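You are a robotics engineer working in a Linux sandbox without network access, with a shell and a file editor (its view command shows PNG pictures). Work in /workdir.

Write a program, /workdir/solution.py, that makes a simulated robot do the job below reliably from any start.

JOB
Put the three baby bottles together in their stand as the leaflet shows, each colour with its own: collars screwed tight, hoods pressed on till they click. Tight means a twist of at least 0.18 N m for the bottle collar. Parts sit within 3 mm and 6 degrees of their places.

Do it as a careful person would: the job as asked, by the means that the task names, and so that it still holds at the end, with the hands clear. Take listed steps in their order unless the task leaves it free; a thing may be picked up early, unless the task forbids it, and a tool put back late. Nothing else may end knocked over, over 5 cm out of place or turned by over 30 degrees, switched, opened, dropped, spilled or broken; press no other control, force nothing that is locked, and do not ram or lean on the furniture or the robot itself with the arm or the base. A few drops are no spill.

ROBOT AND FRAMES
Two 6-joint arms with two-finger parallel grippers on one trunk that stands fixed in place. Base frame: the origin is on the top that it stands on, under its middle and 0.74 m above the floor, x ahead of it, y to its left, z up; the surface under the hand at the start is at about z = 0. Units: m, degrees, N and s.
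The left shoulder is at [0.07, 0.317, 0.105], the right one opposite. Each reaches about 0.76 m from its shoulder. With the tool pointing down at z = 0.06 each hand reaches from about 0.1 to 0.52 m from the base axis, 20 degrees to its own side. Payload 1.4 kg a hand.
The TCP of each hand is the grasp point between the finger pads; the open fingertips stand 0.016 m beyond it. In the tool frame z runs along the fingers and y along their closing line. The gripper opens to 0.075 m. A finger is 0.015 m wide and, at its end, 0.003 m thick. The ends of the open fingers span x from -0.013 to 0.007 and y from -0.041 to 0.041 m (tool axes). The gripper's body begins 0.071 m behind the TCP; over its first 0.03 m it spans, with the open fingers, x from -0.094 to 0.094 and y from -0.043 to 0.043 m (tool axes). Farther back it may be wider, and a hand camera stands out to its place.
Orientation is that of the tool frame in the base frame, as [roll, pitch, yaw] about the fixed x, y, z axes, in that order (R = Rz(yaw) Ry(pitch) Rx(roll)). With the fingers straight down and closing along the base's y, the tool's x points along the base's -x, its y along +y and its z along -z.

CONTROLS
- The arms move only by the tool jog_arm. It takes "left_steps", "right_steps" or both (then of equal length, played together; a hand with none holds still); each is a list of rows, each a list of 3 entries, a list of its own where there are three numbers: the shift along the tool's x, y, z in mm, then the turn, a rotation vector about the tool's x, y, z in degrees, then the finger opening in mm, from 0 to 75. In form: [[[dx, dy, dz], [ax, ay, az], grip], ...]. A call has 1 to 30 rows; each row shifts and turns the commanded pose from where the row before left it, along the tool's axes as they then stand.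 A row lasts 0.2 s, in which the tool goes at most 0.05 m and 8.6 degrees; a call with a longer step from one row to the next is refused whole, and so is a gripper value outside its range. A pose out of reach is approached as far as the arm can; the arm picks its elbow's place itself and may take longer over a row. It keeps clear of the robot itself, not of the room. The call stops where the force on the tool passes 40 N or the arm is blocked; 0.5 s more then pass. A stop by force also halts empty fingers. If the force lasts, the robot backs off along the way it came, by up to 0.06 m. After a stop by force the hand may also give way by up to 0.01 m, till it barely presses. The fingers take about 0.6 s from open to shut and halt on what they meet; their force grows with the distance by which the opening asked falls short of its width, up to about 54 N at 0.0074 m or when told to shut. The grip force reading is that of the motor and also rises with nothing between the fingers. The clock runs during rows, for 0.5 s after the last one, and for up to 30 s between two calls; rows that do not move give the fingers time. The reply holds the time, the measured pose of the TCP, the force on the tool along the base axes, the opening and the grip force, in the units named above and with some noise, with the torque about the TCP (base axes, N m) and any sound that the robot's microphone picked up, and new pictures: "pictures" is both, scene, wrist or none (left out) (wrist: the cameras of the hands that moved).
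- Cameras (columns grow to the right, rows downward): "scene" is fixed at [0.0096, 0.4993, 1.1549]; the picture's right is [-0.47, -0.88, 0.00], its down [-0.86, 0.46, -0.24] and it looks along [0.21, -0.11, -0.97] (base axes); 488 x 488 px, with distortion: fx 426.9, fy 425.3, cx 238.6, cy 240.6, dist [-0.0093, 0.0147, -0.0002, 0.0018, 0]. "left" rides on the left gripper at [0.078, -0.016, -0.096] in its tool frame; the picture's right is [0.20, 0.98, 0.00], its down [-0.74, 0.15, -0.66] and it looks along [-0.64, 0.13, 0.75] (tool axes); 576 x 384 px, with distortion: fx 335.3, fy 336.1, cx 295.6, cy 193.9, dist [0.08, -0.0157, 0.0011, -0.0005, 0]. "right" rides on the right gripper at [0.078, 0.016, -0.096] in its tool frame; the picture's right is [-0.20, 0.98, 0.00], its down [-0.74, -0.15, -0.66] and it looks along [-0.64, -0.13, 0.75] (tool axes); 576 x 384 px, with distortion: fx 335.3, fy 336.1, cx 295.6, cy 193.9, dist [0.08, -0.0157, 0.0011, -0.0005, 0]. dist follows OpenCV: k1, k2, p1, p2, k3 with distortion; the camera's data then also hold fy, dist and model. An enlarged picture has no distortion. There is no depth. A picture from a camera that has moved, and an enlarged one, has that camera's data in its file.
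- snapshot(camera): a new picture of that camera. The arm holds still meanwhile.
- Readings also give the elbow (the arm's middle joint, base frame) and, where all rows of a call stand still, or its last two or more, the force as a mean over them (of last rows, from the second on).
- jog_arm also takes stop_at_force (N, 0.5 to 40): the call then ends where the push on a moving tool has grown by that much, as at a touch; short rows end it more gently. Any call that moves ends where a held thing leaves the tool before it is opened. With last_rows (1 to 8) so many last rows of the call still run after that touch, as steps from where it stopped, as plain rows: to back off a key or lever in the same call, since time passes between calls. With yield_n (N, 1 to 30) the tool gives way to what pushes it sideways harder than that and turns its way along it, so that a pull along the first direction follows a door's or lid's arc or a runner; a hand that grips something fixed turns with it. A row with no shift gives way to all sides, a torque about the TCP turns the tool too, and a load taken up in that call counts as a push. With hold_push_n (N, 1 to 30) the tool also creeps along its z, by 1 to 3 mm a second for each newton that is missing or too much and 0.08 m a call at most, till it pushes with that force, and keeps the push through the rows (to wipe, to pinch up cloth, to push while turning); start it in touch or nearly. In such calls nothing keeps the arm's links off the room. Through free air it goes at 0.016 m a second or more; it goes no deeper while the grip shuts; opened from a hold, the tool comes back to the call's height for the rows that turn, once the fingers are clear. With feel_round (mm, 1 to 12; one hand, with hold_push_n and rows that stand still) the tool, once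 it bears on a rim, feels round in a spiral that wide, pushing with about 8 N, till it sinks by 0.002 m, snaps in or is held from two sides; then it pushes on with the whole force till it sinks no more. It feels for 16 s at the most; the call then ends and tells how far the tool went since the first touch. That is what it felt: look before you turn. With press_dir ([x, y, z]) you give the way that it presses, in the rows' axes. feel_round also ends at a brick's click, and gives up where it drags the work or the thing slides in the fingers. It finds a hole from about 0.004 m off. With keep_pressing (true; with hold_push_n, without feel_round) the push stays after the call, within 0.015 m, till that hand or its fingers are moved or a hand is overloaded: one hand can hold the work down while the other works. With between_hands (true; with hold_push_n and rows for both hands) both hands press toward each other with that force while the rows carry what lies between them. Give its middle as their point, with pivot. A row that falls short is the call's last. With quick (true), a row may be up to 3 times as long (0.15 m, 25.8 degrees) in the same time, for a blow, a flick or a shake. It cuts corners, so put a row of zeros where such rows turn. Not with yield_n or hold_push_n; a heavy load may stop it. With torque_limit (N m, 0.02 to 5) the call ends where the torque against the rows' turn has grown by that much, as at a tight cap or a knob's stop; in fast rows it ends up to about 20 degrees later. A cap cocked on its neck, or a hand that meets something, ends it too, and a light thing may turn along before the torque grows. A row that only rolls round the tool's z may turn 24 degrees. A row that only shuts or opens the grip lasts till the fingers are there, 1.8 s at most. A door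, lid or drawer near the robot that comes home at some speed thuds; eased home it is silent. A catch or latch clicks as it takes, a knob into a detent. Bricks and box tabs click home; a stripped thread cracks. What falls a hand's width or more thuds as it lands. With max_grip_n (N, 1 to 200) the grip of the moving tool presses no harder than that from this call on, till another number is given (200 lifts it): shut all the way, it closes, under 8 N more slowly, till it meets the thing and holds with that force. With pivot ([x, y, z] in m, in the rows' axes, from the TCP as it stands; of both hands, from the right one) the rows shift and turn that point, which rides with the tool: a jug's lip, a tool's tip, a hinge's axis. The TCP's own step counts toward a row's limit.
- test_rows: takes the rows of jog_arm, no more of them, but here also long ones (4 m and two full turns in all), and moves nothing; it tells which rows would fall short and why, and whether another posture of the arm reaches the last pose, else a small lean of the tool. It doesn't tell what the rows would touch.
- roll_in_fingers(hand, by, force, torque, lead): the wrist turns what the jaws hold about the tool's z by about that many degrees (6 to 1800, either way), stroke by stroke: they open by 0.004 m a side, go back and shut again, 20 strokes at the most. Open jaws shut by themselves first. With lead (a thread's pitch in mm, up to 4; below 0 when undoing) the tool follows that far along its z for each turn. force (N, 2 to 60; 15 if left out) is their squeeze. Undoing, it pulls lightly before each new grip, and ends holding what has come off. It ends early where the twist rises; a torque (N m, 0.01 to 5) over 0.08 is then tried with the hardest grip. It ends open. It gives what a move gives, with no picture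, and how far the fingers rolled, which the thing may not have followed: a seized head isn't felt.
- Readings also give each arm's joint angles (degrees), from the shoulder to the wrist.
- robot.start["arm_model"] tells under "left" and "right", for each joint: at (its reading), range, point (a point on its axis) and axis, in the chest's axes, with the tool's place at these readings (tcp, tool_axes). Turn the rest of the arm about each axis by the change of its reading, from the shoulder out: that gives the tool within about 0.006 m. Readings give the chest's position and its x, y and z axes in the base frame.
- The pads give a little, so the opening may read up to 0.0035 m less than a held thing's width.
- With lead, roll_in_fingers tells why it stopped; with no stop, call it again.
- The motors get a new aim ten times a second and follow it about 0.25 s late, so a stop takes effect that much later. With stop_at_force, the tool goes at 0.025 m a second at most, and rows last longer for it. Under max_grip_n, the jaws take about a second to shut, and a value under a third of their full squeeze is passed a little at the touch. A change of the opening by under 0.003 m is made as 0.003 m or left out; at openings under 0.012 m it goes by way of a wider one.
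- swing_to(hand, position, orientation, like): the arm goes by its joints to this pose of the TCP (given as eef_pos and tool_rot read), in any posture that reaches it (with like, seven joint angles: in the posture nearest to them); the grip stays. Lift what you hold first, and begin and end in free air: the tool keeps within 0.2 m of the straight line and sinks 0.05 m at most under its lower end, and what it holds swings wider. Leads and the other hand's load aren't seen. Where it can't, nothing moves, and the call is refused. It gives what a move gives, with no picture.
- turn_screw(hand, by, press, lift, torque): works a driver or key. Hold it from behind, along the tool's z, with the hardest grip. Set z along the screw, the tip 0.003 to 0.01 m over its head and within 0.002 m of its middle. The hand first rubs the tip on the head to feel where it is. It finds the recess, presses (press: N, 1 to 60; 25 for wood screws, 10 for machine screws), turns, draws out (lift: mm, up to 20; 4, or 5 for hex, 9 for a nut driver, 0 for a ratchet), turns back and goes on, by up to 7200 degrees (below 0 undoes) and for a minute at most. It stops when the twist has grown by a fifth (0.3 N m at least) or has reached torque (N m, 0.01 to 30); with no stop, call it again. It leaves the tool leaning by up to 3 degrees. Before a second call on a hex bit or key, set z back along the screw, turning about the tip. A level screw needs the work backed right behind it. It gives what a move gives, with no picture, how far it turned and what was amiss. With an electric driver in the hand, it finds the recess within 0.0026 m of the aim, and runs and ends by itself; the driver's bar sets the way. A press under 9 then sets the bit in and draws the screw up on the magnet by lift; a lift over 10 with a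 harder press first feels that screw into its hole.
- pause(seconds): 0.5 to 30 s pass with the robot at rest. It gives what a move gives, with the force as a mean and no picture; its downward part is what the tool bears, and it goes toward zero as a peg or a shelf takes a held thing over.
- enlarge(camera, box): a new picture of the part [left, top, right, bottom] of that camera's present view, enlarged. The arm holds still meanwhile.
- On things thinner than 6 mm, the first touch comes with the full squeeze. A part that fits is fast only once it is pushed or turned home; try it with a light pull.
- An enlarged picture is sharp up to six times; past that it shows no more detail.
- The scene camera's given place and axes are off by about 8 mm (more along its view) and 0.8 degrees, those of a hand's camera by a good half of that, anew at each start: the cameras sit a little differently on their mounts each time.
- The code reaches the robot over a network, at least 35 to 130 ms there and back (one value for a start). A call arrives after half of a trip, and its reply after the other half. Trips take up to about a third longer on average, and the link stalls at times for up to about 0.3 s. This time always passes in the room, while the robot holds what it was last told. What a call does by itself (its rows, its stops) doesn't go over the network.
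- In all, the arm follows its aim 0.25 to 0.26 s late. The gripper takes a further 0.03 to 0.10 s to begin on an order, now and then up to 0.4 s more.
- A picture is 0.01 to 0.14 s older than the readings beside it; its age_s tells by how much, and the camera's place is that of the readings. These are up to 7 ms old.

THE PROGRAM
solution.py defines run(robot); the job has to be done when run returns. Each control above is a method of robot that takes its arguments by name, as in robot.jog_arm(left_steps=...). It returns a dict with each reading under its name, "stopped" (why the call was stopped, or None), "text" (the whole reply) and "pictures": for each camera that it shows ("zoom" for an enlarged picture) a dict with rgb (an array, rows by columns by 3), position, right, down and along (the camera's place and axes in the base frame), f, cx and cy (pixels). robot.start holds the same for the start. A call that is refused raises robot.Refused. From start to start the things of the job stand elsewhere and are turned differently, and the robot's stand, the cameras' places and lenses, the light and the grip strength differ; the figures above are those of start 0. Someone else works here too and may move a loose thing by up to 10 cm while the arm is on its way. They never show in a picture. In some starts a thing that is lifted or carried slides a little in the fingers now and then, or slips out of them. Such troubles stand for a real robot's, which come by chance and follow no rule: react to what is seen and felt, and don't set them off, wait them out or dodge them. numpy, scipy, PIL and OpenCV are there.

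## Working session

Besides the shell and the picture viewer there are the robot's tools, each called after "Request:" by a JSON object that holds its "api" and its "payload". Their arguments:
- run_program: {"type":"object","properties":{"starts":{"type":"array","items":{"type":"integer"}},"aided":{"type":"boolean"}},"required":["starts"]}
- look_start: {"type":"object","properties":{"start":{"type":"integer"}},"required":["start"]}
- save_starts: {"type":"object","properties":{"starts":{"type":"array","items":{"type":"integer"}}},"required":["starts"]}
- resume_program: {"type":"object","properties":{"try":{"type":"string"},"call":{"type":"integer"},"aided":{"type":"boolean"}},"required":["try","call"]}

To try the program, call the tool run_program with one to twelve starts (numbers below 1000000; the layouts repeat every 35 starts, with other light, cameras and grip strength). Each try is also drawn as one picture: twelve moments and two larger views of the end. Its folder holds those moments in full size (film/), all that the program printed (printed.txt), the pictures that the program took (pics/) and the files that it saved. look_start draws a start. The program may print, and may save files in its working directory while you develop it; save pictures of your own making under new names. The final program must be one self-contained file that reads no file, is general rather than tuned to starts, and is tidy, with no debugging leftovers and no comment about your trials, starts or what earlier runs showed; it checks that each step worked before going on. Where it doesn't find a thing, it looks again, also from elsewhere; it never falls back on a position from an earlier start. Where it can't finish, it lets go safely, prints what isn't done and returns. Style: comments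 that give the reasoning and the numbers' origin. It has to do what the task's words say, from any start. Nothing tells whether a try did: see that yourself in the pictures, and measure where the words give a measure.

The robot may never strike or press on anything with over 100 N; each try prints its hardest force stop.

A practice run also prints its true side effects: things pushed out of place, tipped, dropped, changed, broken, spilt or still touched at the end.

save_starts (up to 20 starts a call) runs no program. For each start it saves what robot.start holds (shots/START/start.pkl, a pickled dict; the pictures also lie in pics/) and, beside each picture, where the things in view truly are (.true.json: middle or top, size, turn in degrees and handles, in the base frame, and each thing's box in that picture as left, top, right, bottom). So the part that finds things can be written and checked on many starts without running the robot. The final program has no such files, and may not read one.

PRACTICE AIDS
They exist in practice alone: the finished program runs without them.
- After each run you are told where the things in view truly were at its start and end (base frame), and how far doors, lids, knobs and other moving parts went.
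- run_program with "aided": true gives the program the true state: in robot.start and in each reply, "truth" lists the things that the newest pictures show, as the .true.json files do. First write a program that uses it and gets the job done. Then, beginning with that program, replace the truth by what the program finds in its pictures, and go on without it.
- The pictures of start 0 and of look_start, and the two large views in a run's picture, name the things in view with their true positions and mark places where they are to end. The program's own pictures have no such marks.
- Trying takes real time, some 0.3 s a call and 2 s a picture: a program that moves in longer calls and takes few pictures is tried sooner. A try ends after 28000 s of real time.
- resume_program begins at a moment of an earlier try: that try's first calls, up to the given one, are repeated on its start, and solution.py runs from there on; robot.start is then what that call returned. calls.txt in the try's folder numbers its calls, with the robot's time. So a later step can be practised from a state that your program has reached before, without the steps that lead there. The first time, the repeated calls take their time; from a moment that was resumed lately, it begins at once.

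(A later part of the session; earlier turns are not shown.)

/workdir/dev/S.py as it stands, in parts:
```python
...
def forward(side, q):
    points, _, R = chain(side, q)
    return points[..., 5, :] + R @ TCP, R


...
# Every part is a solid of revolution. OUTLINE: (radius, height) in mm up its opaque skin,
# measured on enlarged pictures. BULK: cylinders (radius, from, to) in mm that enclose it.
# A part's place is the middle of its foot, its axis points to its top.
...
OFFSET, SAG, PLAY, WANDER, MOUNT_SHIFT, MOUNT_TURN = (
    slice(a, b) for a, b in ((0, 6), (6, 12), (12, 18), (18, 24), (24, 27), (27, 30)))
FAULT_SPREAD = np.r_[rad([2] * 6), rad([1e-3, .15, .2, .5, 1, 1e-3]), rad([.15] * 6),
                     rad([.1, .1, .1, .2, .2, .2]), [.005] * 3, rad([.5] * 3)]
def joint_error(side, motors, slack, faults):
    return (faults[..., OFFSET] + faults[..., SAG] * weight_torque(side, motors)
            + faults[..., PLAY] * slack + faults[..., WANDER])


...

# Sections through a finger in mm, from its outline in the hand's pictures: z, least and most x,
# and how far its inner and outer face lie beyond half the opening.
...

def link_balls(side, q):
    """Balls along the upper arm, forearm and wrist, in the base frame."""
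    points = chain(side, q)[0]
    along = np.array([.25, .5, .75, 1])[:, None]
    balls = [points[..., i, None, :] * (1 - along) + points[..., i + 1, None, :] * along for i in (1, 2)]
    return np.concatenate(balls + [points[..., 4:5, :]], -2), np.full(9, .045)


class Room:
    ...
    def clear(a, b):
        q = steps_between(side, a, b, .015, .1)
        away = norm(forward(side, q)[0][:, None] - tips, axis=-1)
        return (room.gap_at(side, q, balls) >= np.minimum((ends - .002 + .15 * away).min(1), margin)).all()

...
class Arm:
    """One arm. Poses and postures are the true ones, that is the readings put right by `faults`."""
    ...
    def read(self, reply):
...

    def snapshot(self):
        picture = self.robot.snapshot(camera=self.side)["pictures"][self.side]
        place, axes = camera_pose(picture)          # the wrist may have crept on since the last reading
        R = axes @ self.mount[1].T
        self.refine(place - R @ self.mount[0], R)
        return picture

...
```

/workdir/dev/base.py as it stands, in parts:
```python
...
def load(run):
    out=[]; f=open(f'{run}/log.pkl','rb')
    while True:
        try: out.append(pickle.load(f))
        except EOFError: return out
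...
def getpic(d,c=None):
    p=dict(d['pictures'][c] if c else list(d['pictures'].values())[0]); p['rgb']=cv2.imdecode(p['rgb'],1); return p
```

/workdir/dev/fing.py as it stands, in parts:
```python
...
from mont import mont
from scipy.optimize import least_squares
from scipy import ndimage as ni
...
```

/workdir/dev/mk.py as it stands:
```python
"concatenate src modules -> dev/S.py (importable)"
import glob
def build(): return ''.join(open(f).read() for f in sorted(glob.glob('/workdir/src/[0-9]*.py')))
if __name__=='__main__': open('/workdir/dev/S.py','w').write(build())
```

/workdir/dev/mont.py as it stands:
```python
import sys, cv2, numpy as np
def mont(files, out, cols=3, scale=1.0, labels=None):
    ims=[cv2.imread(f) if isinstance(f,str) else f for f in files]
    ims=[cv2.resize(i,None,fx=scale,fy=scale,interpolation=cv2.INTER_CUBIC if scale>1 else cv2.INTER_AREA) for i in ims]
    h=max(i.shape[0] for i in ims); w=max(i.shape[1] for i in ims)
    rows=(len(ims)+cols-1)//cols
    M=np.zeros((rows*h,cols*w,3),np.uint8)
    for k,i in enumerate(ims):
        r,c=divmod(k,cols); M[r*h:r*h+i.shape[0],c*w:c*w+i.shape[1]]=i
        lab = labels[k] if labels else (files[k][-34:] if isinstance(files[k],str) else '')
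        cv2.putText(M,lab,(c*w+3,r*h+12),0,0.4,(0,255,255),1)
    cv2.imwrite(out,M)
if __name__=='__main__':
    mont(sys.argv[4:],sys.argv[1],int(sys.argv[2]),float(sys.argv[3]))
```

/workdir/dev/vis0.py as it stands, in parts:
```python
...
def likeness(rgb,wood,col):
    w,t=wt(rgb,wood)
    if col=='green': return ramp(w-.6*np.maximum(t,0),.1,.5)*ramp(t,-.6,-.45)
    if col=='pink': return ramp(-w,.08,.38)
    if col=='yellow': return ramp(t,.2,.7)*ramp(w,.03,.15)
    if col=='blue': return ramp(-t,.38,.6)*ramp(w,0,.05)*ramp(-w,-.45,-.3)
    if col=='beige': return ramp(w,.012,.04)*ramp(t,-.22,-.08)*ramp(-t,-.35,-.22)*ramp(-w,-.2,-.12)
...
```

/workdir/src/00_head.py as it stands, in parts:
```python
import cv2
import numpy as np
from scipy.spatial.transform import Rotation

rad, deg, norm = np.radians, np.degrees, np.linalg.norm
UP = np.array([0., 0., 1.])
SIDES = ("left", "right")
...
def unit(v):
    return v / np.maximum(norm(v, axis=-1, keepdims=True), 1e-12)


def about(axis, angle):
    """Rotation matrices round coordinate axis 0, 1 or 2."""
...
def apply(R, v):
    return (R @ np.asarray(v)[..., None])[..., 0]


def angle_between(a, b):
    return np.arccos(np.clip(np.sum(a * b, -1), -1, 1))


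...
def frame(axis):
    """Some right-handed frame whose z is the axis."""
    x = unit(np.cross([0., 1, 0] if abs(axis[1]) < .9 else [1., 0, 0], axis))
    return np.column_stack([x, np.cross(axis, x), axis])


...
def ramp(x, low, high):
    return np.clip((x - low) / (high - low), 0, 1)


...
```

View /workdir/v/a.png

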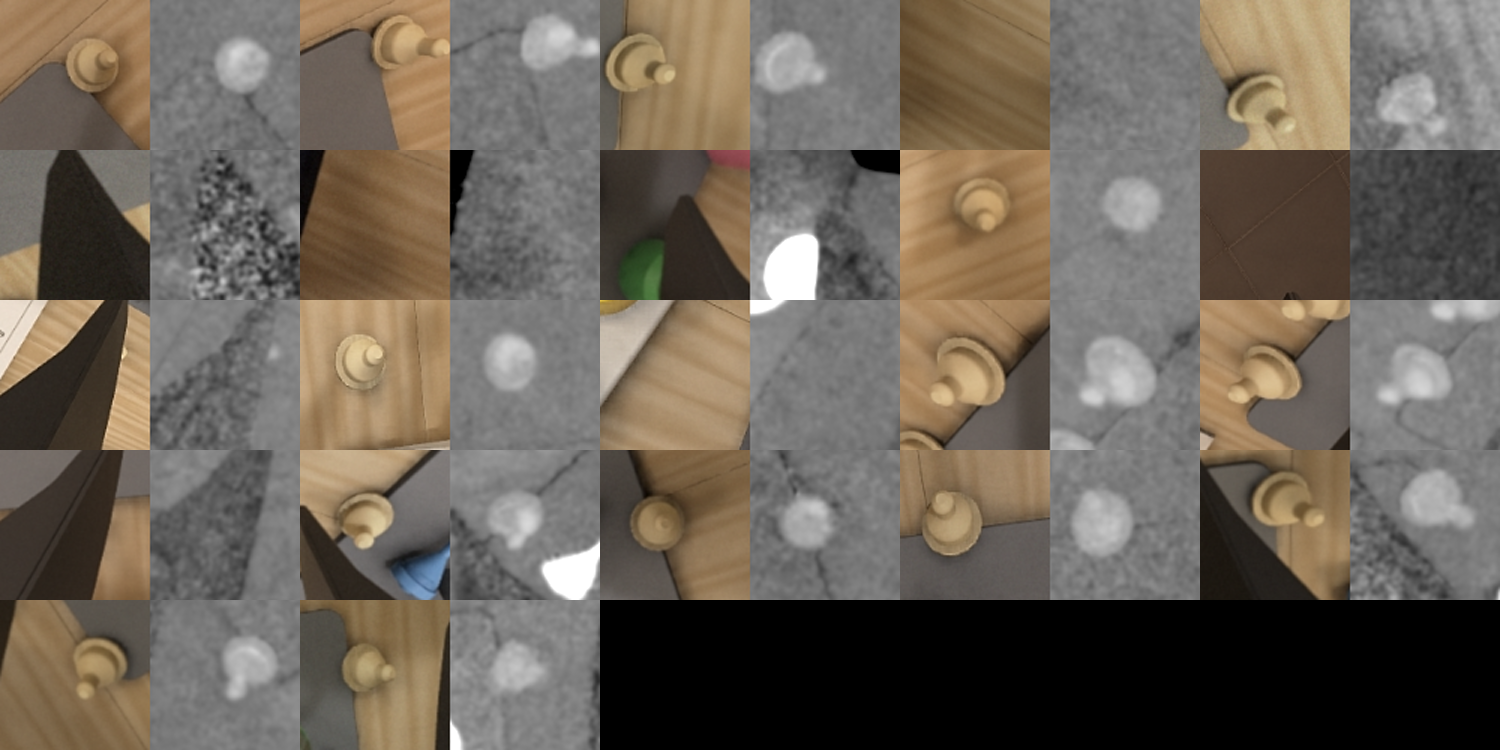

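```bash
cd /workdir; cat > src/15_parts.py <<'E'


# ------------------------------------------------------------------------------ the parts
# Every part is a solid of revolution. OUTLINE: (radius, height) in mm up its opaque skin,
# measured on enlarged pictures. BULK: cylinders (radius, from, to) in mm that enclose it.
# A part's place is the middle of its foot, its axis points to its top.

OUTLINE = {
    "bottle": [(26, 54.7), (26, 82.6)],              # the rest of it is clear plastic
    "vent": [(0, 0), (3, 0), (4, 1), (4, 47.3), (15, 66.8), (15, 71), (18.4, 71), (18.4, 79.3),
             (8.6, 79.3), (8.6, 83), (0, 83)],
    "teat": [(0, 0), (18.5, 0), (18.5, 2.5), (13.8, 2.5), (13.8, 10.2), (12.9, 13), (6.4, 20.6),
             (5.2, 24), (6.2, 31.5), (5.6, 33.8), (3, 36.6), (0, 37)],
    "collar": [(20, 0), (25.4, 0), (26.1, 1.2), (26.1, 18.8), (25.5, 19.4), (22.3, 19.4), (22.5, 25.7),
               (21.6, 26.7), (14.5, 26.7), (14.5, 24.7), (20, 24.7), (20, 0)],
    "hood": [(0, 45), (23, 45), (23, 0), (25.8, 0), (25.8, 40.7), (19.8, 46.6), (0, 46.6)],
    "ring": [(26.5, 0), (31, 0), (31, 23), (27.7, 23), (26.5, 21.4), (26.5, 0)]}
PRINTED = {"bottle": [(25.75, 15.4), (25.75, 27.8), (25.75, 40.2)]}       # the measuring lines
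BULK = {"bottle": [(26, 0, 92), (19, 92, 110)], "vent": [(4.5, 0, 50), (11, 50, 61), (18.5, 61, 83)],
        "teat": [(18.5, 0, 2.5), (14, 0, 17), (6.5, 17, 37)], "collar": [(26.1, 0, 27)],
        "hood": [(26, 0, 47)], "ring": [(31, -8, 23)], "peg": [(8.5, -44, 0)]}
MIDDLE = {"bottle": .068, "vent": .062, "teat": .01, "collar": .013, "hood": .023, "ring": .012}    # of what shows
KINDS = {"pink": ("ring", "bottle", "collar", "hood"), "green": ("ring", "bottle", "collar", "hood"),
         "yellow": ("ring", "bottle", "collar", "hood"), "blue": ("vent",), "beige": ("teat",)}
BOARD = .008                                        # thickness of the boards and the stand's plate


class Thing:
    """A part in some frame: the base's, a camera's, or the tool's if an arm is its holder."""

    def __init__(self, kind, colour, place, axis):
        self.kind, self.colour, self.place, self.axis = kind, colour, place, axis
        self.holder, self.seated = None, False
        self.hits = self.misses = 0

    def __str__(self):
        return f"{self.colour} {self.kind}"

    def at(self, height):
        return self.place + height * self.axis

    def middle(self):
        return self.at(MIDDLE[self.kind])

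    def state(self):
        return np.r_[self.place, self.axis]

    def nudge(self, change):
        self.place, self.axis = self.place + change[:3], unit(self.axis + change[3:])

    def carried(self, p, R):
        """The same part, seen from outside a frame that stands at p, R."""
        return Thing(self.kind, self.colour, p + R @ self.place, R @ self.axis)

    def within(self, p, R):
        return self.carried(-R.T @ p, R.T)

    def lowest(self):
        """Radius and height of the rim that comes nearest the table, and that rim's lowest z."""
        r, h = np.array([(r, h) for r, *ends in BULK[self.kind] for h in ends]).T / 1000
        z = self.place[2] + h * self.axis[2] - r * np.hypot(*self.axis[:2])
        return r[z.argmin()], h[z.argmin()], z.min()

    def spread(self, shift, tilt):
        """Covariance of the state for these likely shifts (m) and tilts (rad) about the middle."""
        lever = np.vstack([-MIDDLE[self.kind] * np.eye(3), np.eye(3)])
        covariance = lever @ (tilt ** 2 * (np.eye(3) - np.outer(self.axis, self.axis)) + 1e-8 * np.eye(3)) @ lever.T
        covariance[:3, :3] += np.diag(np.square(shift) * np.ones(3))
        return covariance
E
cat > src/17_hand.py <<'E'


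# ------------------------------------------------------------------------------ the hand's shape

# Sections through a finger in mm, from its outline in the hand's pictures: z, least and most x,
# and how far its inner and outer face lie beyond half the opening.
FINGER = np.array([(16, -5.1, 6, 0, 2.7), (9.4, -11.7, 6, 0, 3.9), (-10.9, -30.2, 6.1, .9, 7.5),
                   (-48.6, -66.2, 6, 3.6, 23.3), (-57, -90, 7, 3, 27)])


def finger_pieces():
    """A finger as two convex wedges."""
    corners = np.array([[(x1, y0, z), (x1, y1, z), (x0, y0, z), (x0, min(y0 + 3, y1), z)]
                        for z, x0, x1, y0, y1 in FINGER]) / 1000
    return [ConvexHull(piece.reshape(-1, 3)) for piece in (corners[:3], corners[2:])]


def finger_balls():
    balls = []
    for z in (14.5, 10.5, 5, -2, -10, -20, -33, -48):
        x0, x1, y0, y1 = (np.interp(-z, -FINGER[:, 0], FINGER[:, i]) for i in (1, 2, 3, 4))
        r = (y1 - y0) / 2
        count = int((x1 - x0 - 2 * r) / max(5, 1.5 * r)) + 2
        balls += [(x, y0 + r, z, r) for x in np.linspace(x0 + r, x1 - r, count)]
    return np.array(balls) / 1000


FINGER_PIECES, FINGER_BALLS = finger_pieces(), finger_balls()


def behind_fingers(eye, points, opening):
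    """Which of the points the fingers hide from the eye; all in tool axes."""
    hidden = np.zeros(len(points), bool)
    for flip in ([1, 1, 1], [1, -1, 1]):
        for piece in FINGER_PIECES:
            normals, offsets = piece.equations[:, :3], piece.equations[:, 3] - .0008
            outside = normals @ (eye * flip - [0, opening / 2, 0]) + offsets
            rate = ((points - eye) * flip) @ normals.T
            cross = -outside / np.where(rate == 0, 1e-12, rate)
            enter, leave = np.where(rate < 0, cross, 0).max(1), np.where(rate >= 0, cross, 1).min(1)
            hidden |= enter < np.minimum(leave, 1)
    return hidden


def hand_balls(side, opening, load=None):
    """Fingers, body, camera stalk and whatever is held (a Thing in tool axes): rows x, y, z, r."""
    y = .016 if side == "right" else -.016
    finger = FINGER_BALLS + [0, opening / 2, 0, 0]
    balls = [finger, finger * [1, -1, 1, 1],
             [(x, s * .028, -.075, .018) for x in (-.078, -.044, -.01) for s in (-1, 0, 1)],
             [(-.044, 0, z, .045) for z in (-.11, -.14, -.17)],
             [(.082, y, -.1, .019), (.055, y / 2, -.11, .016), (.025, 0, -.115, .018)]]
    for r, low, high in BULK[load.kind] if load else ():
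        heights = np.linspace(low + r / 2, high - r / 2, int((high - low) / max(r, 12)) + 1)
        balls.append([(*load.at(h / 1000), 1.1 * r / 1000) for h in heights])
    return np.concatenate(balls)
E
python3 - <<'E'
s=open('/workdir/src/40_plan.py').read()
a=s.index('# Sections through a finger'); b=s.index('def link_balls')
open('/workdir/src/40_plan.py','w').write(s[:a]+s[b:])
s=open('/workdir/src/00_head.py').read()
open('/workdir/src/00_head.py','w').write(s.replace("from scipy.spatial.transform","from scipy.linalg import block_diag\nfrom scipy.optimize import least_squares\nfrom scipy.spatial import ConvexHull\nfrom scipy.spatial.transform"))
E
cat > src/20_sight.py <<'E'


# ------------------------------------------------------------------------------ pictures
# Colours are told by their tint, log(R/G) and log(B/G), taken against that of the wooden top, so
# that neither the light nor a camera's cast matters. Of the tint's two parts, `cold` runs from
# pink to green and `deep` from blue over grey and wood to yellow.

GRIPPER_ROW = 335                                   # from this row on the hand sees its own body


def tint(rgb):
    light = np.log(rgb + 4)
    return light[..., [0, 2]] - light[..., 1:2]


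def blur(image, width):
    return cv2.GaussianBlur(image.astype(np.float32), (0, 0), width)


def sample(image, at):
    at = at.astype(np.float32)
    return cv2.remap(image, at[..., 0], at[..., 1], cv2.INTER_LINEAR, borderMode=cv2.BORDER_REPLICATE)


def wood_tint(pictures):
    """The commonest of the brownish tints."""
    pixels = np.concatenate([blur(p["rgb"], 1.5)[::3, ::3].reshape(-1, 3) for p in pictures])
    counts, reds, blues = np.histogram2d(*tint(pixels[pixels[:, 1] > 50]).T, 120, [[0, .6], [-.8, -.2]])
    i, j = np.unravel_index(blur(counts, 4).argmax(), counts.shape)
    return np.float32([reds[i] + .0025, blues[j] + .0025])


def undistorted(picture):
    lens = np.array([[picture["f"], 0, picture["cx"]], [0, picture["fy"], picture["cy"]], [0, 0, 1]])
    plain = lens.copy()
    plain[1, 1] = picture["f"]
    maps = cv2.initUndistortRectifyMap(lens, np.array(picture["dist"], float), None, plain,
                                       picture["rgb"].shape[1::-1], cv2.CV_32FC1)
    return cv2.remap(picture["rgb"], *maps, cv2.INTER_CUBIC, borderMode=cv2.BORDER_REPLICATE)


class View:
    """A hand camera's picture, with the arm's readings at that moment."""

    def __init__(self, arm, picture):
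        self.arm, self.motors, self.slack, self.opening = arm, arm.motors, arm.slack.copy(), arm.opening
        self.f, self.centre = picture["f"], np.array([picture["cx"], picture["cy"]])
        self.rgb = undistorted(picture)

    def develop(self):
        """Work out how much each pixel looks like each of the parts' colours."""
        self.image = blur(self.rgb, .7)
        red, blue = np.moveaxis(tint(self.image) - self.arm.wood, -1, 0)
        self.cold, self.deep = cold, deep = -.87 * red - .48 * blue, .48 * red - .87 * blue
        self.fingers = self.finger_mask()
        lit = ramp(self.image.max(2), 18, 35)
        # A teat is only 0.04 colder than the wood and the boards, so their level is taken locally.
        smooth, level = blur(cold, 1.3), np.zeros((96, 144), np.float32)
        small, usable = smooth[::4, ::4], ((self.image[..., 1] > 50) & ~self.fingers)[::4, ::4]
        for band in (.03, .02, .018, .018):
            plain = usable & (abs(small - level) < band)
            level = blur(small * plain, 6) / (blur(plain, 6) + 1e-3)
        above = smooth - cv2.resize(level, cold.shape[::-1])
        self.likeness = {name: (lit * like).astype(np.float32) for name, like in {
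            "green": ramp(cold - .6 * np.maximum(deep, 0), .1, .45) * ramp(deep, -.6, -.45),
            "pink": ramp(-cold, .08, .32),
            "yellow": ramp(deep, .2, .6) * ramp(cold, .03, .15),
            "blue": ramp(-deep, .38, .58) * ramp(cold, 0, .05) * ramp(-cold, -.45, -.3),
            "beige": ramp(above, .008, .03) * ramp(-above, -.14, -.09) * ramp(deep, -.24, -.14)
            * ramp(-deep, -.4, -.28)}.items()}

    def finger_mask(self):
        place, axes = self.arm.camera()
        mask = np.zeros(self.rgb.shape[:2], np.uint8)
        mask[GRIPPER_ROW:] = 1
        for flip in ([1, 1, 1], [1, -1, 1]):
            for piece in FINGER_PIECES:
                corners = self.pixel(((piece.points + [0, self.opening / 2, 0]) * flip - place) @ axes)
                cv2.fillConvexPoly(mask, cv2.convexHull(corners.round().astype(np.int32)), 1)
        return cv2.dilate(mask, np.ones((7, 7))) > 0

    def pose(self, faults=None):
        """The camera's true place and axes, for one set of faults or a stack of them."""
        arm = self.arm
        faults = arm.faults if faults is None else faults
        p, R = forward(arm.side, self.motors + joint_error(arm.side, self.motors, self.slack, faults))
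        place, axes = arm.camera(faults)
        return p + apply(R, place), R @ axes

    def pixel(self, points):
        return points[..., :2] / np.maximum(points[..., 2:], .01) * self.f + self.centre

    def ray(self, pixels):
        return np.concatenate([(pixels - self.centre) / self.f, np.ones(pixels.shape[:-1] + (1,))], -1)

    def covers(self, pixels, border=4):
        return ((pixels > border) & (pixels < [self.rgb.shape[1] - 1 - border, GRIPPER_ROW])).all(-1)

    def hidden(self, points):
        place, axes = self.arm.camera()
        return behind_fingers(place, points @ axes.T + place, self.opening)


# ------------------------------------------------------------------------------ fitting a part to a picture
# Here things are given in the camera's frame. A part's edges are of three sorts: its RIM against
# the background, a CREASE between two of its faces, and a printed LINE.

RIM, CREASE, LINE = range(3)
Edges = namedtuple("Edges", "points pixels normals lengths sorts share")
Sighting = namedtuple("Sighting", "thing covariance score share")


def cast(thing, rays):
    """Depth at which each ray meets the part's skin (inf if not), and which piece of it."""
    axes = frame(thing.axis)
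    (ox, oy, oz), (dx, dy, dz) = -thing.place @ axes, (rays @ axes).T
    outline = np.array(OUTLINE[thing.kind])[..., None] / 1000
    (r0, h0), (r1, h1) = outline[:-1].swapaxes(0, 1), outline[1:].swapaxes(0, 1)
    h1 = np.where(h0 == h1, h0 + 1e-5, h1)          # a flat face is a very blunt cone
    slope = (r1 - r0) / (h1 - h0)
    apex = r0 + slope * (oz - h0)
    a, b = dx * dx + dy * dy - (slope * dz) ** 2, ox * dx + oy * dy - apex * slope * dz
    with np.errstate(all="ignore"):
        root = np.sqrt(b * b - a * (ox * ox + oy * oy - apex * apex))
        t = np.stack([-b - root, root - b]) / a
        h = oz + t * dz
        t = np.where(((h - h0) * (h - h1) <= 0) & (t > 0), t, np.inf).min(0)
    return t.min(0), t.argmin(0)


def edges_of(view, thing, others):
    """Points on the edges that the part shows, past the fingers and the other things."""
    axes = frame(thing.axis)
    eye, outline = -thing.place @ axes, np.array(OUTLINE[thing.kind]) / 1000
    printed = np.array(PRINTED.get(thing.kind, [])).reshape(-1, 2) / 1000
    points, strokes = [], []                        # each point stands for a short stroke of its edge
    for r, h in [*np.unique(outline[outline[:, 0] > 0], axis=0), *printed]:
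        count = int(r / .0005) + 6
        x, y = np.cos(np.arange(count) * 2 * np.pi / count), np.sin(np.arange(count) * 2 * np.pi / count)
        points.append(np.c_[r * x, r * y, h + 0 * x])
        strokes.append(np.c_[-y, x, 0 * x] * 2 * np.pi * r / count)
    sorts = np.concatenate([np.full(len(p), LINE if i >= len(points) - len(printed) else RIM) for i, p in enumerate(points)])
    for (r0, h0), (r1, h1) in zip(outline, outline[1:]):
        grazing = (r0 + (r1 - r0) / (h1 - h0 + 1e-9) * (eye[2] - h0)) / (np.hypot(*eye[:2]) + 1e-9)
        count = int(np.hypot(r1 - r0, h1 - h0) / .0025) + 1
        for side in (1, -1) if abs(grazing) < 1 else ():
            out = about(2, np.arctan2(eye[1], eye[0]) + side * np.arccos(grazing))[:, 0]
            stroke = ((r1 - r0) * out + (h1 - h0) * UP) / count
            points.append(r0 * out + h0 * UP + (np.arange(count)[:, None] + .5) * stroke)
            strokes.append(np.tile(stroke, (count, 1)))
    points, strokes = thing.place + np.concatenate(points) @ axes.T, np.concatenate(strokes) @ axes.T
    sorts = np.r_[sorts, np.full(len(points) - len(sorts), RIM)]
    pixels = view.pixel(points)
    along = view.pixel(points + strokes / 2) - view.pixel(points - strokes / 2)
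    lengths, normals, depth = norm(along, axis=1), unit(along[:, ::-1] * [1, -1]), points[:, 2]

    # A ray just on either side of each point tells what sort of edge it lies on, if any.
    aside = normals * np.maximum(.3, .00012 * view.f / depth)[:, None]
    reach, piece = (x.reshape(2, -1) for x in cast(thing, view.ray(np.r_[pixels - aside, pixels + aside])))
    hit, faces = np.isfinite(reach), unit(np.diff(outline, axis=0))
    normals[hit[1] & ~hit[0]] *= -1
    front = reach.min(0) > depth - .004
    rim = (hit[0] != hit[1]) & front & (sorts == RIM)
    crease = hit.all(0) & front & (reach.min(0) < depth + .004) & (sorts == RIM)
    crease &= ((faces[piece[0]] * faces[piece[1]]).sum(1) < .8) | (abs(reach[0] * hit[0] - depth) > .01)
    sorts[crease] = CREASE
    whole = lengths[rim].sum() + 1e-9
    keep = (rim | crease | (sorts == LINE) & ~hit.any(0)) & view.covers(pixels) & (depth > .02)
    keep[keep] = ~view.hidden(points[keep])
    for other in others:
        if keep.any() and angle_between(unit(other.middle()), unit(thing.middle())) < (
                .065 / norm(other.middle()) + .065 / norm(thing.middle())):
            at = np.nonzero(keep)[0]
            beyond = cast(other, view.ray(pixels[at] + 3 * normals[at]))[0]
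            keep[at] = cast(other, view.ray(pixels[at] - 2 * normals[at]))[0] > depth[at] - .002
            if other.colour == thing.colour:
                sorts[at[np.isfinite(beyond) & (sorts[at] == RIM)]] = CREASE
    return Edges(points[keep], pixels[keep], normals[keep], lengths[keep], sorts[keep], lengths[rim & keep].sum() / whole)


def edge_evidence(view, edges, colour, span):
    """Along each edge point's normal: where the picture has edges, and how well they suit."""
    steps = np.arange(-span - 3, span + 3.1, .5)
    across, sorts = edges.normals[:, None, ::-1] * [1, -1], edges.sorts[:, None]
    at = edges.pixels[:, None] + steps[:, None] * edges.normals[:, None]

    def profile(image):
        return (sample(image, at - 1.5 * across) + sample(image, at) + sample(image, at + 1.5 * across)) / 3

    rgb, like = profile(view.image), profile(view.likeness[colour])
    change = norm(rgb[:, 7:-5] - rgb[:, 5:-7], axis=2)
    contrast = change / (rgb[:, 6:-6].mean(2) + 25)
    inside, outside = like[:, 1:-11], like[:, 11:-1]
    # A teat's edge against wood has a third of the contrast of the coloured parts' edges.
    sharp = np.minimum(contrast / (.06 if colour == "beige" else .18), 1) * .8 + .2 * np.minimum(2 * contrast, 1)
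    suits = np.where(sorts == RIM, np.maximum(inside - outside, .1 * inside) * sharp,
                     .6 * np.minimum(inside, outside) * np.minimum(contrast / .2, 1))
    if (sorts == LINE).any():
        ink = profile(.6 * view.deep + .4 * view.cold if colour == "yellow" else view.cold) * (-1 if colour == "pink" else 1)
        ridge = ink[:, 6:-6] - np.maximum(ink[:, 1:-11], ink[:, 11:-1])
        suits, change = np.where(sorts == LINE, .8 * ramp(ridge, .01, .08), suits), np.where(sorts == LINE, ink[:, 6:-6], change)
    before, here, after = change[:, :-2], change[:, 1:-1], change[:, 2:]
    between = .25 * np.clip((before - after) / np.minimum(before - 2 * here + after, -1e-9), -1, 1)
    return steps[7:-7] + between, suits[:, 1:-1] * ((here >= after) & (here > before))


def edge_rates(view, edges, thing):
    """How far each edge point moves along its normal per change of the thing's state."""
    points, normals = edges.points, edges.normals
    pull = np.c_[normals, -(normals * points[:, :2]).sum(1) / points[:, 2]] * view.f / points[:, 2:]
    return np.c_[pull, np.cross(np.cross(points - thing.place, pull), thing.axis)]


def best_shift(view, edges, colour, reach):
    """The shift in the picture that puts the most of the part's colour just inside its rim."""
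    rim = np.nonzero(edges.sorts == RIM)[0][::2]
    step = max(1.5, reach / 12)
    grid = np.stack(np.meshgrid(*2 * [np.arange(-12, 13) * step]), -1).reshape(-1, 1, 2)
    grid = grid[norm(grid[:, 0], axis=1) <= reach]
    at, like = edges.pixels[rim] + grid, view.likeness[colour]
    gain = sum(sample(like, at - wide * edges.normals[rim]) - sample(like, at + wide * edges.normals[rim])
               for wide in (1 + step / 2, 2 + 1.5 * step)) @ edges.lengths[rim]
    return grid[np.argmax(gain * (1 - .3 * (norm(grid[:, 0], axis=1) / reach) ** 2)), 0]


def fit(view, guess, covariance, others=()):
    """Draw a guess with this covariance onto the picture's edges. None if too little of it shows."""
    thing = guess.carried(np.zeros(3), np.eye(3))
    scale = view.f / max(thing.middle()[2], .03)
    belief = np.linalg.inv(4 * covariance + guess.spread(.003, rad(4)))
    for stage, span in enumerate((0, 7, 5, 3.5, 2.5)):
        edges = edges_of(view, thing, others)
        if (edges.sorts == RIM).sum() < 8:
            return None
        rates = edge_rates(view, edges, thing)
        if stage == 0:
            doubt = np.sqrt(np.einsum("ij,jk,ik->i", rates, covariance, rates)[edges.sorts == RIM].mean())
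            thing.place += np.r_[best_shift(view, edges, thing.colour, np.clip(3 * doubt, 4, 50)) / scale, 0]
            continue
        span *= max(1, scale / 1800)
        offsets, suits = edge_evidence(view, edges, thing.colour, round(span))
        change = np.zeros(6)
        # Each point is drawn to the edges near it, and "near" narrows from round to round.
        for near in span * np.array([.6, .4, .3, .22]):
            off = offsets - (rates @ change)[:, None]
            pulls = suits * np.exp(-.5 * (off / near) ** 2)
            total = pulls.sum(1) + .15
            weights = np.minimum(edges.lengths, 4) / 12 / total / near ** 2      # one independent value in 12 px
            information = rates.T @ (rates * (weights * pulls.sum(1))[:, None]) + belief
            change = np.linalg.solve(information, rates.T @ (weights * (pulls * offsets).sum(1))
                                     + belief @ (guess.state() - thing.state()))
        thing.nudge(change)
    matched = (np.minimum(2 * suits, 1) * (abs(off) < 1 + .0003 * scale)).max(1)
    counts = edges.lengths * np.array([1, .15, .15])[edges.sorts]
    # The outlines and the lens are good to about 0.2 mm across the view and 0.6 % along it.
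    floor = thing.spread(.0002 + .25 / scale, rad(.8))
    floor[:3, :3] += np.outer(thing.middle(), thing.middle()) * .006 ** 2
    floor[3:, 3:] += np.outer(thing.axis, thing.axis)
    return Sighting(thing, np.linalg.inv(information) + floor, matched @ counts / counts.sum(), edges.share)


def silhouette(view, thing, step=2):
    """A grid of pixels round the part, and which of them it covers."""
    middle = thing.middle()
    reach = {"vent": .068, "teat": .033}.get(thing.kind, .042) * view.f * norm(middle) / middle[2] ** 2
    ticks = np.arange(-reach, reach, max(step, reach / 22))
    grid = view.pixel(middle) + np.stack(np.meshgrid(ticks, ticks), -1)
    return grid, np.isfinite(cast(thing, view.ray(grid.reshape(-1, 2)))[0]).reshape(grid.shape[:2])


def resting_axes(kind, dropped):
    """The ways in which a part may lie on the table. A vent rests on its flange and its tip."""
    axes = [UP]
    tilt = {"bottle": 90, "vent": 78, "teat": 113}.get(kind, 90)
    if kind in ("bottle", "vent") or dropped and kind != "ring":
        axes += [about(2, a) @ about(1, rad(tilt)) @ UP for a in rad(np.arange(0, 360, 24))]
    return axes + [-UP] * (dropped and kind != "ring")


def discover(view, known, wanted, dropped):
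    """Sightings of parts in the coloured patches that the known things do not account for."""
    p, R = view.pose()
    found = []
    for colour in {colour for colour, _ in wanted}:
        like = blur(view.likeness[colour], 1) * ~view.fingers
        for thing in known:
            if thing.colour == colour:
                grid, covered = silhouette(view, thing)
                for x, y in grid[covered]:
                    cv2.circle(like, (round(x), round(y)), int(grid[0, 1, 0] - grid[0, 0, 0]) + 3, 0, -1)
        patches = cv2.morphologyEx(np.uint8(like > .5), cv2.MORPH_OPEN, np.ones((7, 7) if colour == "beige" else (2, 2)))
        count, labels, boxes, centres = cv2.connectedComponentsWithStats(patches)
        for label in range(1, count):
            area, ray = boxes[label, 4], R @ view.ray(centres[label])
            spot = p - ray * p[2] / min(ray[2], -1e-3)
            if area < 150 or norm(spot - p) > .6 or not -.1 < spot[0] < .8:
                continue
            patch, guesses = np.float32(labels == label), []
            for kind in (kind for c, kind in wanted if c == colour):
                for axis in resting_axes(kind, dropped):
                    thing = Thing(kind, colour, np.zeros(3), axis)
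                    thing.place[2] = BOARD / 2 - thing.lowest()[2]
                    thing.place += p + ray * (thing.middle()[2] - p[2]) / ray[2] - thing.middle()
                    thing = thing.within(p, R)
                    grid, covered = silhouette(view, thing)
                    size = covered.sum() * (grid[0, 1, 0] - grid[0, 0, 0]) ** 2
                    if .35 * size < area < 2.5 * size:
                        shift = centres[label] - grid[covered].mean(0)
                        common = sample(patch, grid + shift)[covered].mean() * size
                        thing.place += np.r_[shift * thing.middle()[2] / view.f, 0]
                        guesses.append((common / (size + area - common), thing))
            sightings = []
            for overlap, thing in sorted(guesses, key=lambda guess: -guess[0]):
                if overlap > .3 and sum(s.thing.kind == thing.kind for s in sightings) < 3:
                    sighting = fit(view, thing, thing.spread(np.array([.003, .003, .012]), rad(9)), known)
                    if sighting and sighting.share > .6:
                        grid, covered = silhouette(view, sighting.thing)
                        size = covered.sum() * (grid[0, 1, 0] - grid[0, 0, 0]) ** 2
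                        common = sample(patch, grid)[covered].mean() * size if size else 0
                        sightings.append(sighting._replace(score=sighting.score * np.sqrt(common / (size + area - common))))
            found += sorted(sightings, key=lambda s: -s.score)[:1]
    return found


def mount_misfit(views):
    """The fingers are the one dark thing that stays put in all of an arm's pictures. Returns a
    function of the faults: how far (px) their modelled outline lies from that dark patch's."""
    view = views[0]
    grey = np.percentile([v.rgb.mean(2) for v in views], 70, axis=0).astype(np.float32)
    low, high = cv2.erode(grey, np.ones((7, 7))), cv2.dilate(grey, np.ones((7, 7)))
    dark = np.uint8(np.where(high > 1.7 * low, 2 * grey < low + high, grey < .55 * np.median(grey[:100])))
    dark = cv2.morphologyEx(dark, cv2.MORPH_CLOSE, np.ones((5, 5)))
    outside = blur(cv2.distanceTransform(1 - dark, cv2.DIST_L2, 0) - cv2.distanceTransform(dark, cv2.DIST_L2, 0), 1)
    z = np.r_[16, 16, np.arange(14, -40, -4)]
    x0, x1, y0, y1 = (np.interp(-z, -FINGER[:, 0], FINGER[:, i]) for i in (1, 2, 3, 4))
    ridges = np.r_[np.c_[x0, y0, z], np.c_[x1, y1, z]] / 1000 + [0, view.opening / 2, 0]
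    ridges = np.r_[ridges, ridges * [1, -1, 1]]

    def misfit(faults):
        place, axes = view.arm.camera(faults)
        pixels = view.pixel((ridges - place) @ axes)
        return map_coordinates(outside, pixels.T[::-1], order=1, mode="nearest") * ramp(GRIPPER_ROW - pixels[:, 1], 0, 20)

    return misfit
E
sed -i 's/^import cv2/from collections import namedtuple\n\nimport cv2/; s/^from scipy.optimize/from scipy.ndimage import map_coordinates\nfrom scipy.optimize/' src/00_head.py
cat > src/30_world.py <<'E'


# ------------------------------------------------------------------------------ what is where

class World:
    """One Kalman filter over both arms' faults and all things' places and axes. Each sighting thus
    both finds a thing and calibrates the arm, and the newest one counts most where the hand now is."""

    def __init__(self, arms):
        self.arms, self.things = arms, []
        self.forget()

    def forget(self):
        """Keep the estimates as first guesses, but trust them no more than that."""
        self.covariance = block_diag(*[np.diag(FAULT_SPREAD ** 2)] * 2, *[t.spread(.02, .3) for t in self.things])
        self.looked_from = {arm: arm.motors for arm in self.arms}

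    def rows(self, member):
        size = len(FAULT_SPREAD)
        if member in self.arms:
            return size * self.arms.index(member) + np.arange(size)
        return 2 * size + 6 * self.things.index(member) + np.arange(6)

    def add(self, thing, shift, tilt):
        self.things.append(thing)
        self.covariance = block_diag(self.covariance, thing.spread(shift, tilt))

    def remove(self, thing):
        for axis in (0, 1):
            self.covariance = np.delete(self.covariance, self.rows(thing), axis)
        self.things.remove(thing)

    def renew(self, thing, pose, shift, tilt, holder=None):
        """Start a thing afresh at the pose of another."""
        self.remove(thing)
        thing.place, thing.axis, thing.holder = pose.place, pose.axis, holder
        self.add(thing, shift, tilt)

    def shake(self, things, shift, tilt=0.):
        """These things may have been moved a little, all as one."""
        rows = np.concatenate([self.rows(thing) for thing in things])
        self.covariance[np.ix_(rows, rows)] += np.tile(things[0].spread(shift, tilt), (len(things),) * 2)

    def joined(self, rates):
        whole = np.zeros((len(next(iter(rates.values()))), len(self.covariance)))
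        for member, rate in rates.items():
            whole[:, self.rows(member)] = rate
        return whole

    def learn(self, rates, misfit, noise, limit=np.inf):
        """Take in a measurement that misses its forecast by `misfit` and changes with the members at
        these rates. One that is off by many times the spread counts less; beyond `limit`, not at all."""
        rates = self.joined(rates)
        shared = self.covariance @ rates.T
        spread = rates @ shared + noise
        surprise = misfit @ np.linalg.solve(spread, misfit)
        if surprise > limit:
            return False
        gain = np.linalg.solve(spread * max(1, surprise / (6 + 2 * len(misfit))), shared.T).T
        self.covariance = self.covariance - gain @ shared.T
        self.covariance = (self.covariance + self.covariance.T) / 2
        change = gain @ misfit
        for arm in self.arms:
            arm.faults = arm.faults + change[self.rows(arm)]
        for thing in self.things:
            thing.nudge(change[self.rows(thing)])
        return True

    def learn_mount(self, views):
        arm, misfit = views[0].arm, mount_misfit(views)
        mount, faults = slice(MOUNT_SHIFT.start, MOUNT_TURN.stop), np.zeros(len(FAULT_SPREAD))

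        def residuals(x):
            return np.r_[misfit(np.r_[faults[:mount.start], x * FAULT_SPREAD[mount]]) / 2, x]

        for softness in (10, 3, .7):
            best = least_squares(residuals, faults[mount] / FAULT_SPREAD[mount], loss="cauchy", f_scale=softness, diff_step=None,
                                 jac=lambda x: np.array([residuals(x + e) - residuals(x - e) for e in .02 * np.eye(6)]).T / .04)
            faults[mount] = best.x * FAULT_SPREAD[mount]
        arm.faults[mount], rows = faults[mount], self.rows(arm)[mount]
        self.covariance[np.ix_(rows, rows)] = (np.linalg.inv(best.jac.T @ best.jac + np.eye(6))
                                               * np.outer(FAULT_SPREAD[mount], FAULT_SPREAD[mount]))
        return best

    def rest(self, thing):
        """A loose thing touches the table or a board; a ring stands level on its plate."""
        if thing.kind == "ring":
            self.learn({thing: np.eye(6)[2:5]}, np.r_[BOARD, 0, 0] - thing.state()[2:5], np.diag([.0003, .002, .002]) ** 2)
            return
        r, h, z = thing.lowest()
        rate = np.r_[UP, -r * unit(thing.axis[:2]), h]
        self.learn({thing: rate[None]}, np.array([BOARD / 2 - z]), np.array([[.004 ** 2]]), 16)

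    def forecast(self, view, thing):
        """The thing in the camera's frame, and how that changes with the arm's faults and its own state."""
        arm, small = view.arm, 1e-5
        faults = arm.faults + np.r_[[0 * arm.faults], small * np.eye(len(arm.faults))]
        p, R = arm.camera(faults) if thing.holder else view.pose(faults)
        states = np.c_[apply(R.swapaxes(1, 2), thing.place - p), thing.axis @ R]
        return thing.within(p[0], R[0]), {arm: (states[1:] - states[0]).T / small, thing: block_diag(R[0].T, R[0].T)}

    def take_in(self, view, thing, sighting, limit):
        guess, rates = self.forecast(view, thing)
        return self.learn(rates, sighting.thing.state() - guess.state(), sighting.covariance, limit)

    def in_view(self, view):
        """The things in front of the camera, each in the camera's frame."""
        pose, camera = view.pose(), view.arm.camera()
        seen = {t: t.within(*camera if t.holder else pose) for t in self.things if t.holder in (None, view.arm)}
        return {t: s for t, s in seen.items() if .03 < s.middle()[2] and norm(s.middle()) < .55
                and view.covers(view.pixel(s.middle()), -.02 * view.f / s.middle()[2])}

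    def study(self, view):
        """Follow the known things into a view. Returns for each one that should show whether it did."""
        arm, rows = view.arm, self.rows(view.arm)[WANDER]
        kept = np.exp(-norm(view.motors - self.looked_from[arm]) / rad(30) - .01)
        self.looked_from[arm], arm.faults[WANDER] = view.motors, kept * arm.faults[WANDER]
        self.covariance[rows] *= kept
        self.covariance[:, rows] *= kept
        self.covariance[rows, rows] += (1 - kept ** 2) * FAULT_SPREAD[WANDER] ** 2
        view.develop()
        shown = {}
        # The plainest things come first, so that the faint ones are sought in a narrow place.
        for thing in sorted(self.in_view(view), key=lambda t: (not t.holder, t.kind in ("bottle", "teat"), -t.hits)):
            guess, rates = self.forecast(view, thing)
            rates = self.joined(rates)
            others = [seen for t, seen in self.in_view(view).items() if t is not thing]
            sighting = fit(view, guess, rates @ self.covariance @ rates.T, others)
            LOG.append((view, thing, guess, sighting))
            if sighting and sighting.share > .25:
                if sighting.score > GOOD and self.take_in(view, thing, sighting, 60):
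                    shown[thing] = True
                    thing.hits += sighting.score * sighting.share
                elif sighting.share > .6:
                    shown[thing] = False
                    thing.misses += sighting.share
        return shown

    def explore(self, view, wanted, dropped=False):
        """Study a view, then enter whatever else of the wanted sorts it shows."""
        shown = self.study(view)
        known = [seen for thing, seen in self.in_view(view).items() if shown.get(thing, True)]
        for sighting in discover(view, known, wanted, dropped):
            LOG.append((view, None, None, sighting))
            if sighting.score > GOOD:
                thing = sighting.thing.carried(*view.pose())
                self.add(thing, .1, 1)
                self.take_in(view, thing, sighting, np.inf)
                thing.hits = sighting.score * sighting.share
        return shown
E
sed -i 's/^class World:/GOOD = .5\nLOG = []\n\n\nclass World:/' src/30_world.py
cat > dev/sv.py <<'E'
"offline survey harness"
import sys,os,glob,time,pickle; sys.path.insert(0,'/workdir/dev')
os.environ['OMP_NUM_THREADS']=os.environ['OPENBLAS_NUM_THREADS']='1'
import S
from S import *
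from base import load,getpic
from mont import mont
cv2.setNumThreads(1)
np.set_printoptions(precision=2,suppress=True,linewidth=200)
HALF=dict(bottle=.055,vent=.0415,teat=.0185,collar=.0135,hood=.0235,ring=.0115)
class Fake:
    def __init__(s,start): s.start=start
    def jog_arm(s,**k): return s.next
    def snapshot(s,camera): return {'pictures':{camera:s.pic}}
def views_of(run):
    L=load(run); rob=Fake(L[0][3]); arms={k:Arm(rob,k) for k in SIDES}; V={k:[] for k in SIDES}; P={k:[] for k in SIDES}; T={}
    for n,name,k,d in L:
        for t in d.get('truth',[]): T[(t['name'],tuple(t['centre']))]=t
        if name=='jog_arm':
            s='left' if 'left_steps' in k else 'right'; a=arms[s]; b=a.motors; a.read(d); a.slack=np.clip(a.slack-(a.motors-b)/rad(.2)*(abs(a.motors-b)>rad(1)),-1,1)
        if name=='snapshot' and k['camera']!='scene':
            a=arms[k['camera']]; rob.pic=getpic(d); p=a.snapshot(); V[a.side].append(View(a,p)); V[a.side][-1].n=n; P[a.side].append(p)
    for k in SIDES: arms[k].wood=wood_tint(P[k])
    return arms,V,truths(T.values())
def truths(T):
    out=[]
    for t in T:
        k=t['name'].split()[-1]; c=np.array(t['centre'])
        if k=='stand': out+=[('ring',c+.09*j*about(2,rad(t['yaw']))[:,0]+[0,0,.0035],0) for j in(-1,0,1)]
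        elif k in HALF: out.append((k,c-[0,0,.0005*(k in('hood','collar','teat'))],t['tilt']))
    return out
def match(T,t):
    c=t.at(HALF[t.kind]); o=[x for x in T if x[0]==t.kind]
    x=min(o,key=lambda x:norm(x[1]-c)); return c-x[1],deg(np.arccos(t.axis[2]))-x[2]
def draw(view,items,z=2):
    im=cv2.resize(view.rgb[...,::-1],None,fx=z,fy=z,interpolation=cv2.INTER_CUBIC)
    for s,col,*oth in items:
        e=edges_of(view,s.thing,oth[0] if oth else [])
        for u,k in zip(e.pixels,e.sorts): cv2.circle(im,tuple(np.round((u+.5)*z-.5).astype(int).tolist()),1 if z>1 and k==0 else 0,col,-1)
        u=view.pixel(s.thing.middle())*z; cv2.putText(im,f'{s.thing.kind[0]}{s.score:.2f}/{s.share:.1f}',(int(u[0])-30,int(u[1])-25*z),0,.5,col,1)
    return im
ALL=[(c,k) for c in KINDS for k in KINDS[c]]
E
cat > dev/t.py <<'E'
from sv import *
arms,V,T=views_of(glob.glob(f'/workdir/runs/*_start{sys.argv[1]}')[0]); W=World(list(arms.values())); t0=time.time()
for k in SIDES:
    b=W.learn_mount(V[k]); print(k,arms[k].wood,arms[k].faults[MOUNT_SHIFT]*1000,deg(arms[k].faults[MOUNT_TURN]),np.median(abs(b.fun)),np.sqrt(np.diag(W.covariance)[W.rows(arms[k])[MOUNT_SHIFT]])*1000)
ims=[]
for v in V['left']+V['right']:
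    LOG.clear(); W.explore(v,ALL)
    ims.append(draw(v,[(s,((0,255,0) if t else (255,255,255)) if s.score>GOOD else (0,0,255)) for _,t,g,s in LOG if s],1))
print('time',time.time()-t0)
for t in W.things: e,a=match(T,t); print(t,round(t.hits,1),round(t.misses,1),(e*1000).round(1),round(a,1))
mont(ims[:12],'/workdir/v/a.png',3,1)
E
python3 dev/mk.py; cd dev; python3 t.py 1015
```

```text
left [ 0.24 -0.34] [ 0.86 -2.75 -4.81] [-0.13 -0.07  0.12] 0.08235041424632072 [0.49 0.82 0.63]
right [ 0.2  -0.33] [-1.46 -0.94  3.83] [-0.2   0.12  0.05] 0.08313758298754692 [0.43 0.77 0.6 ]
time 6.120493650436401
beige teat 4.4 0 [-6.8  3.7 -6. ] 1.1
blue vent 5.0 0 [-6.5  1.5 -6. ] 0.1
beige teat 6.2 0 [-6.2  1.7 -8. ] 0.5
beige teat 4.1 0 [-6.1  1.2 -8.3] 0.4
yellow ring 2.7 0 [-6.6 -0.7 -4.2] 0.6
blue vent 4.6 0 [-6.9  2.1 -6.8] 0.6
pink ring 6.4 0 [-8.7  3.2 -5.4] 0.5
pink collar 8.8 0 [-8.   2.  -6.6] 0.4
green ring 3.5 0 [-7.9  1.3 -4.6] 0.1
yellow collar 6.7 0 [-7.7  2.4 -4.5] 0.1
yellow hood 6.7 0 [-7.3  1.8 -3.8] 0.9
green hood 7.1 0 [-7.9  1.9 -6.1] 1.0
beige teat 0.5 0 [ 279.  -320.7  -17.7] 11.0
blue vent 2.4 0 [ -4.6   3.7 -12.1] 1.4
pink hood 4.5 0 [-7.5  3.  -5.7] -4.2
green collar 2.3 0 [-7.   2.5 -1.5] -1.0/workdir/dev/S.py:449: RuntimeWarning: invalid value encountered in multiply
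  crease &= ((faces[piece[0]] * faces[piece[1]]).sum(1) < .8) | (abs(reach[0] * hit[0] - depth) > .01)
```

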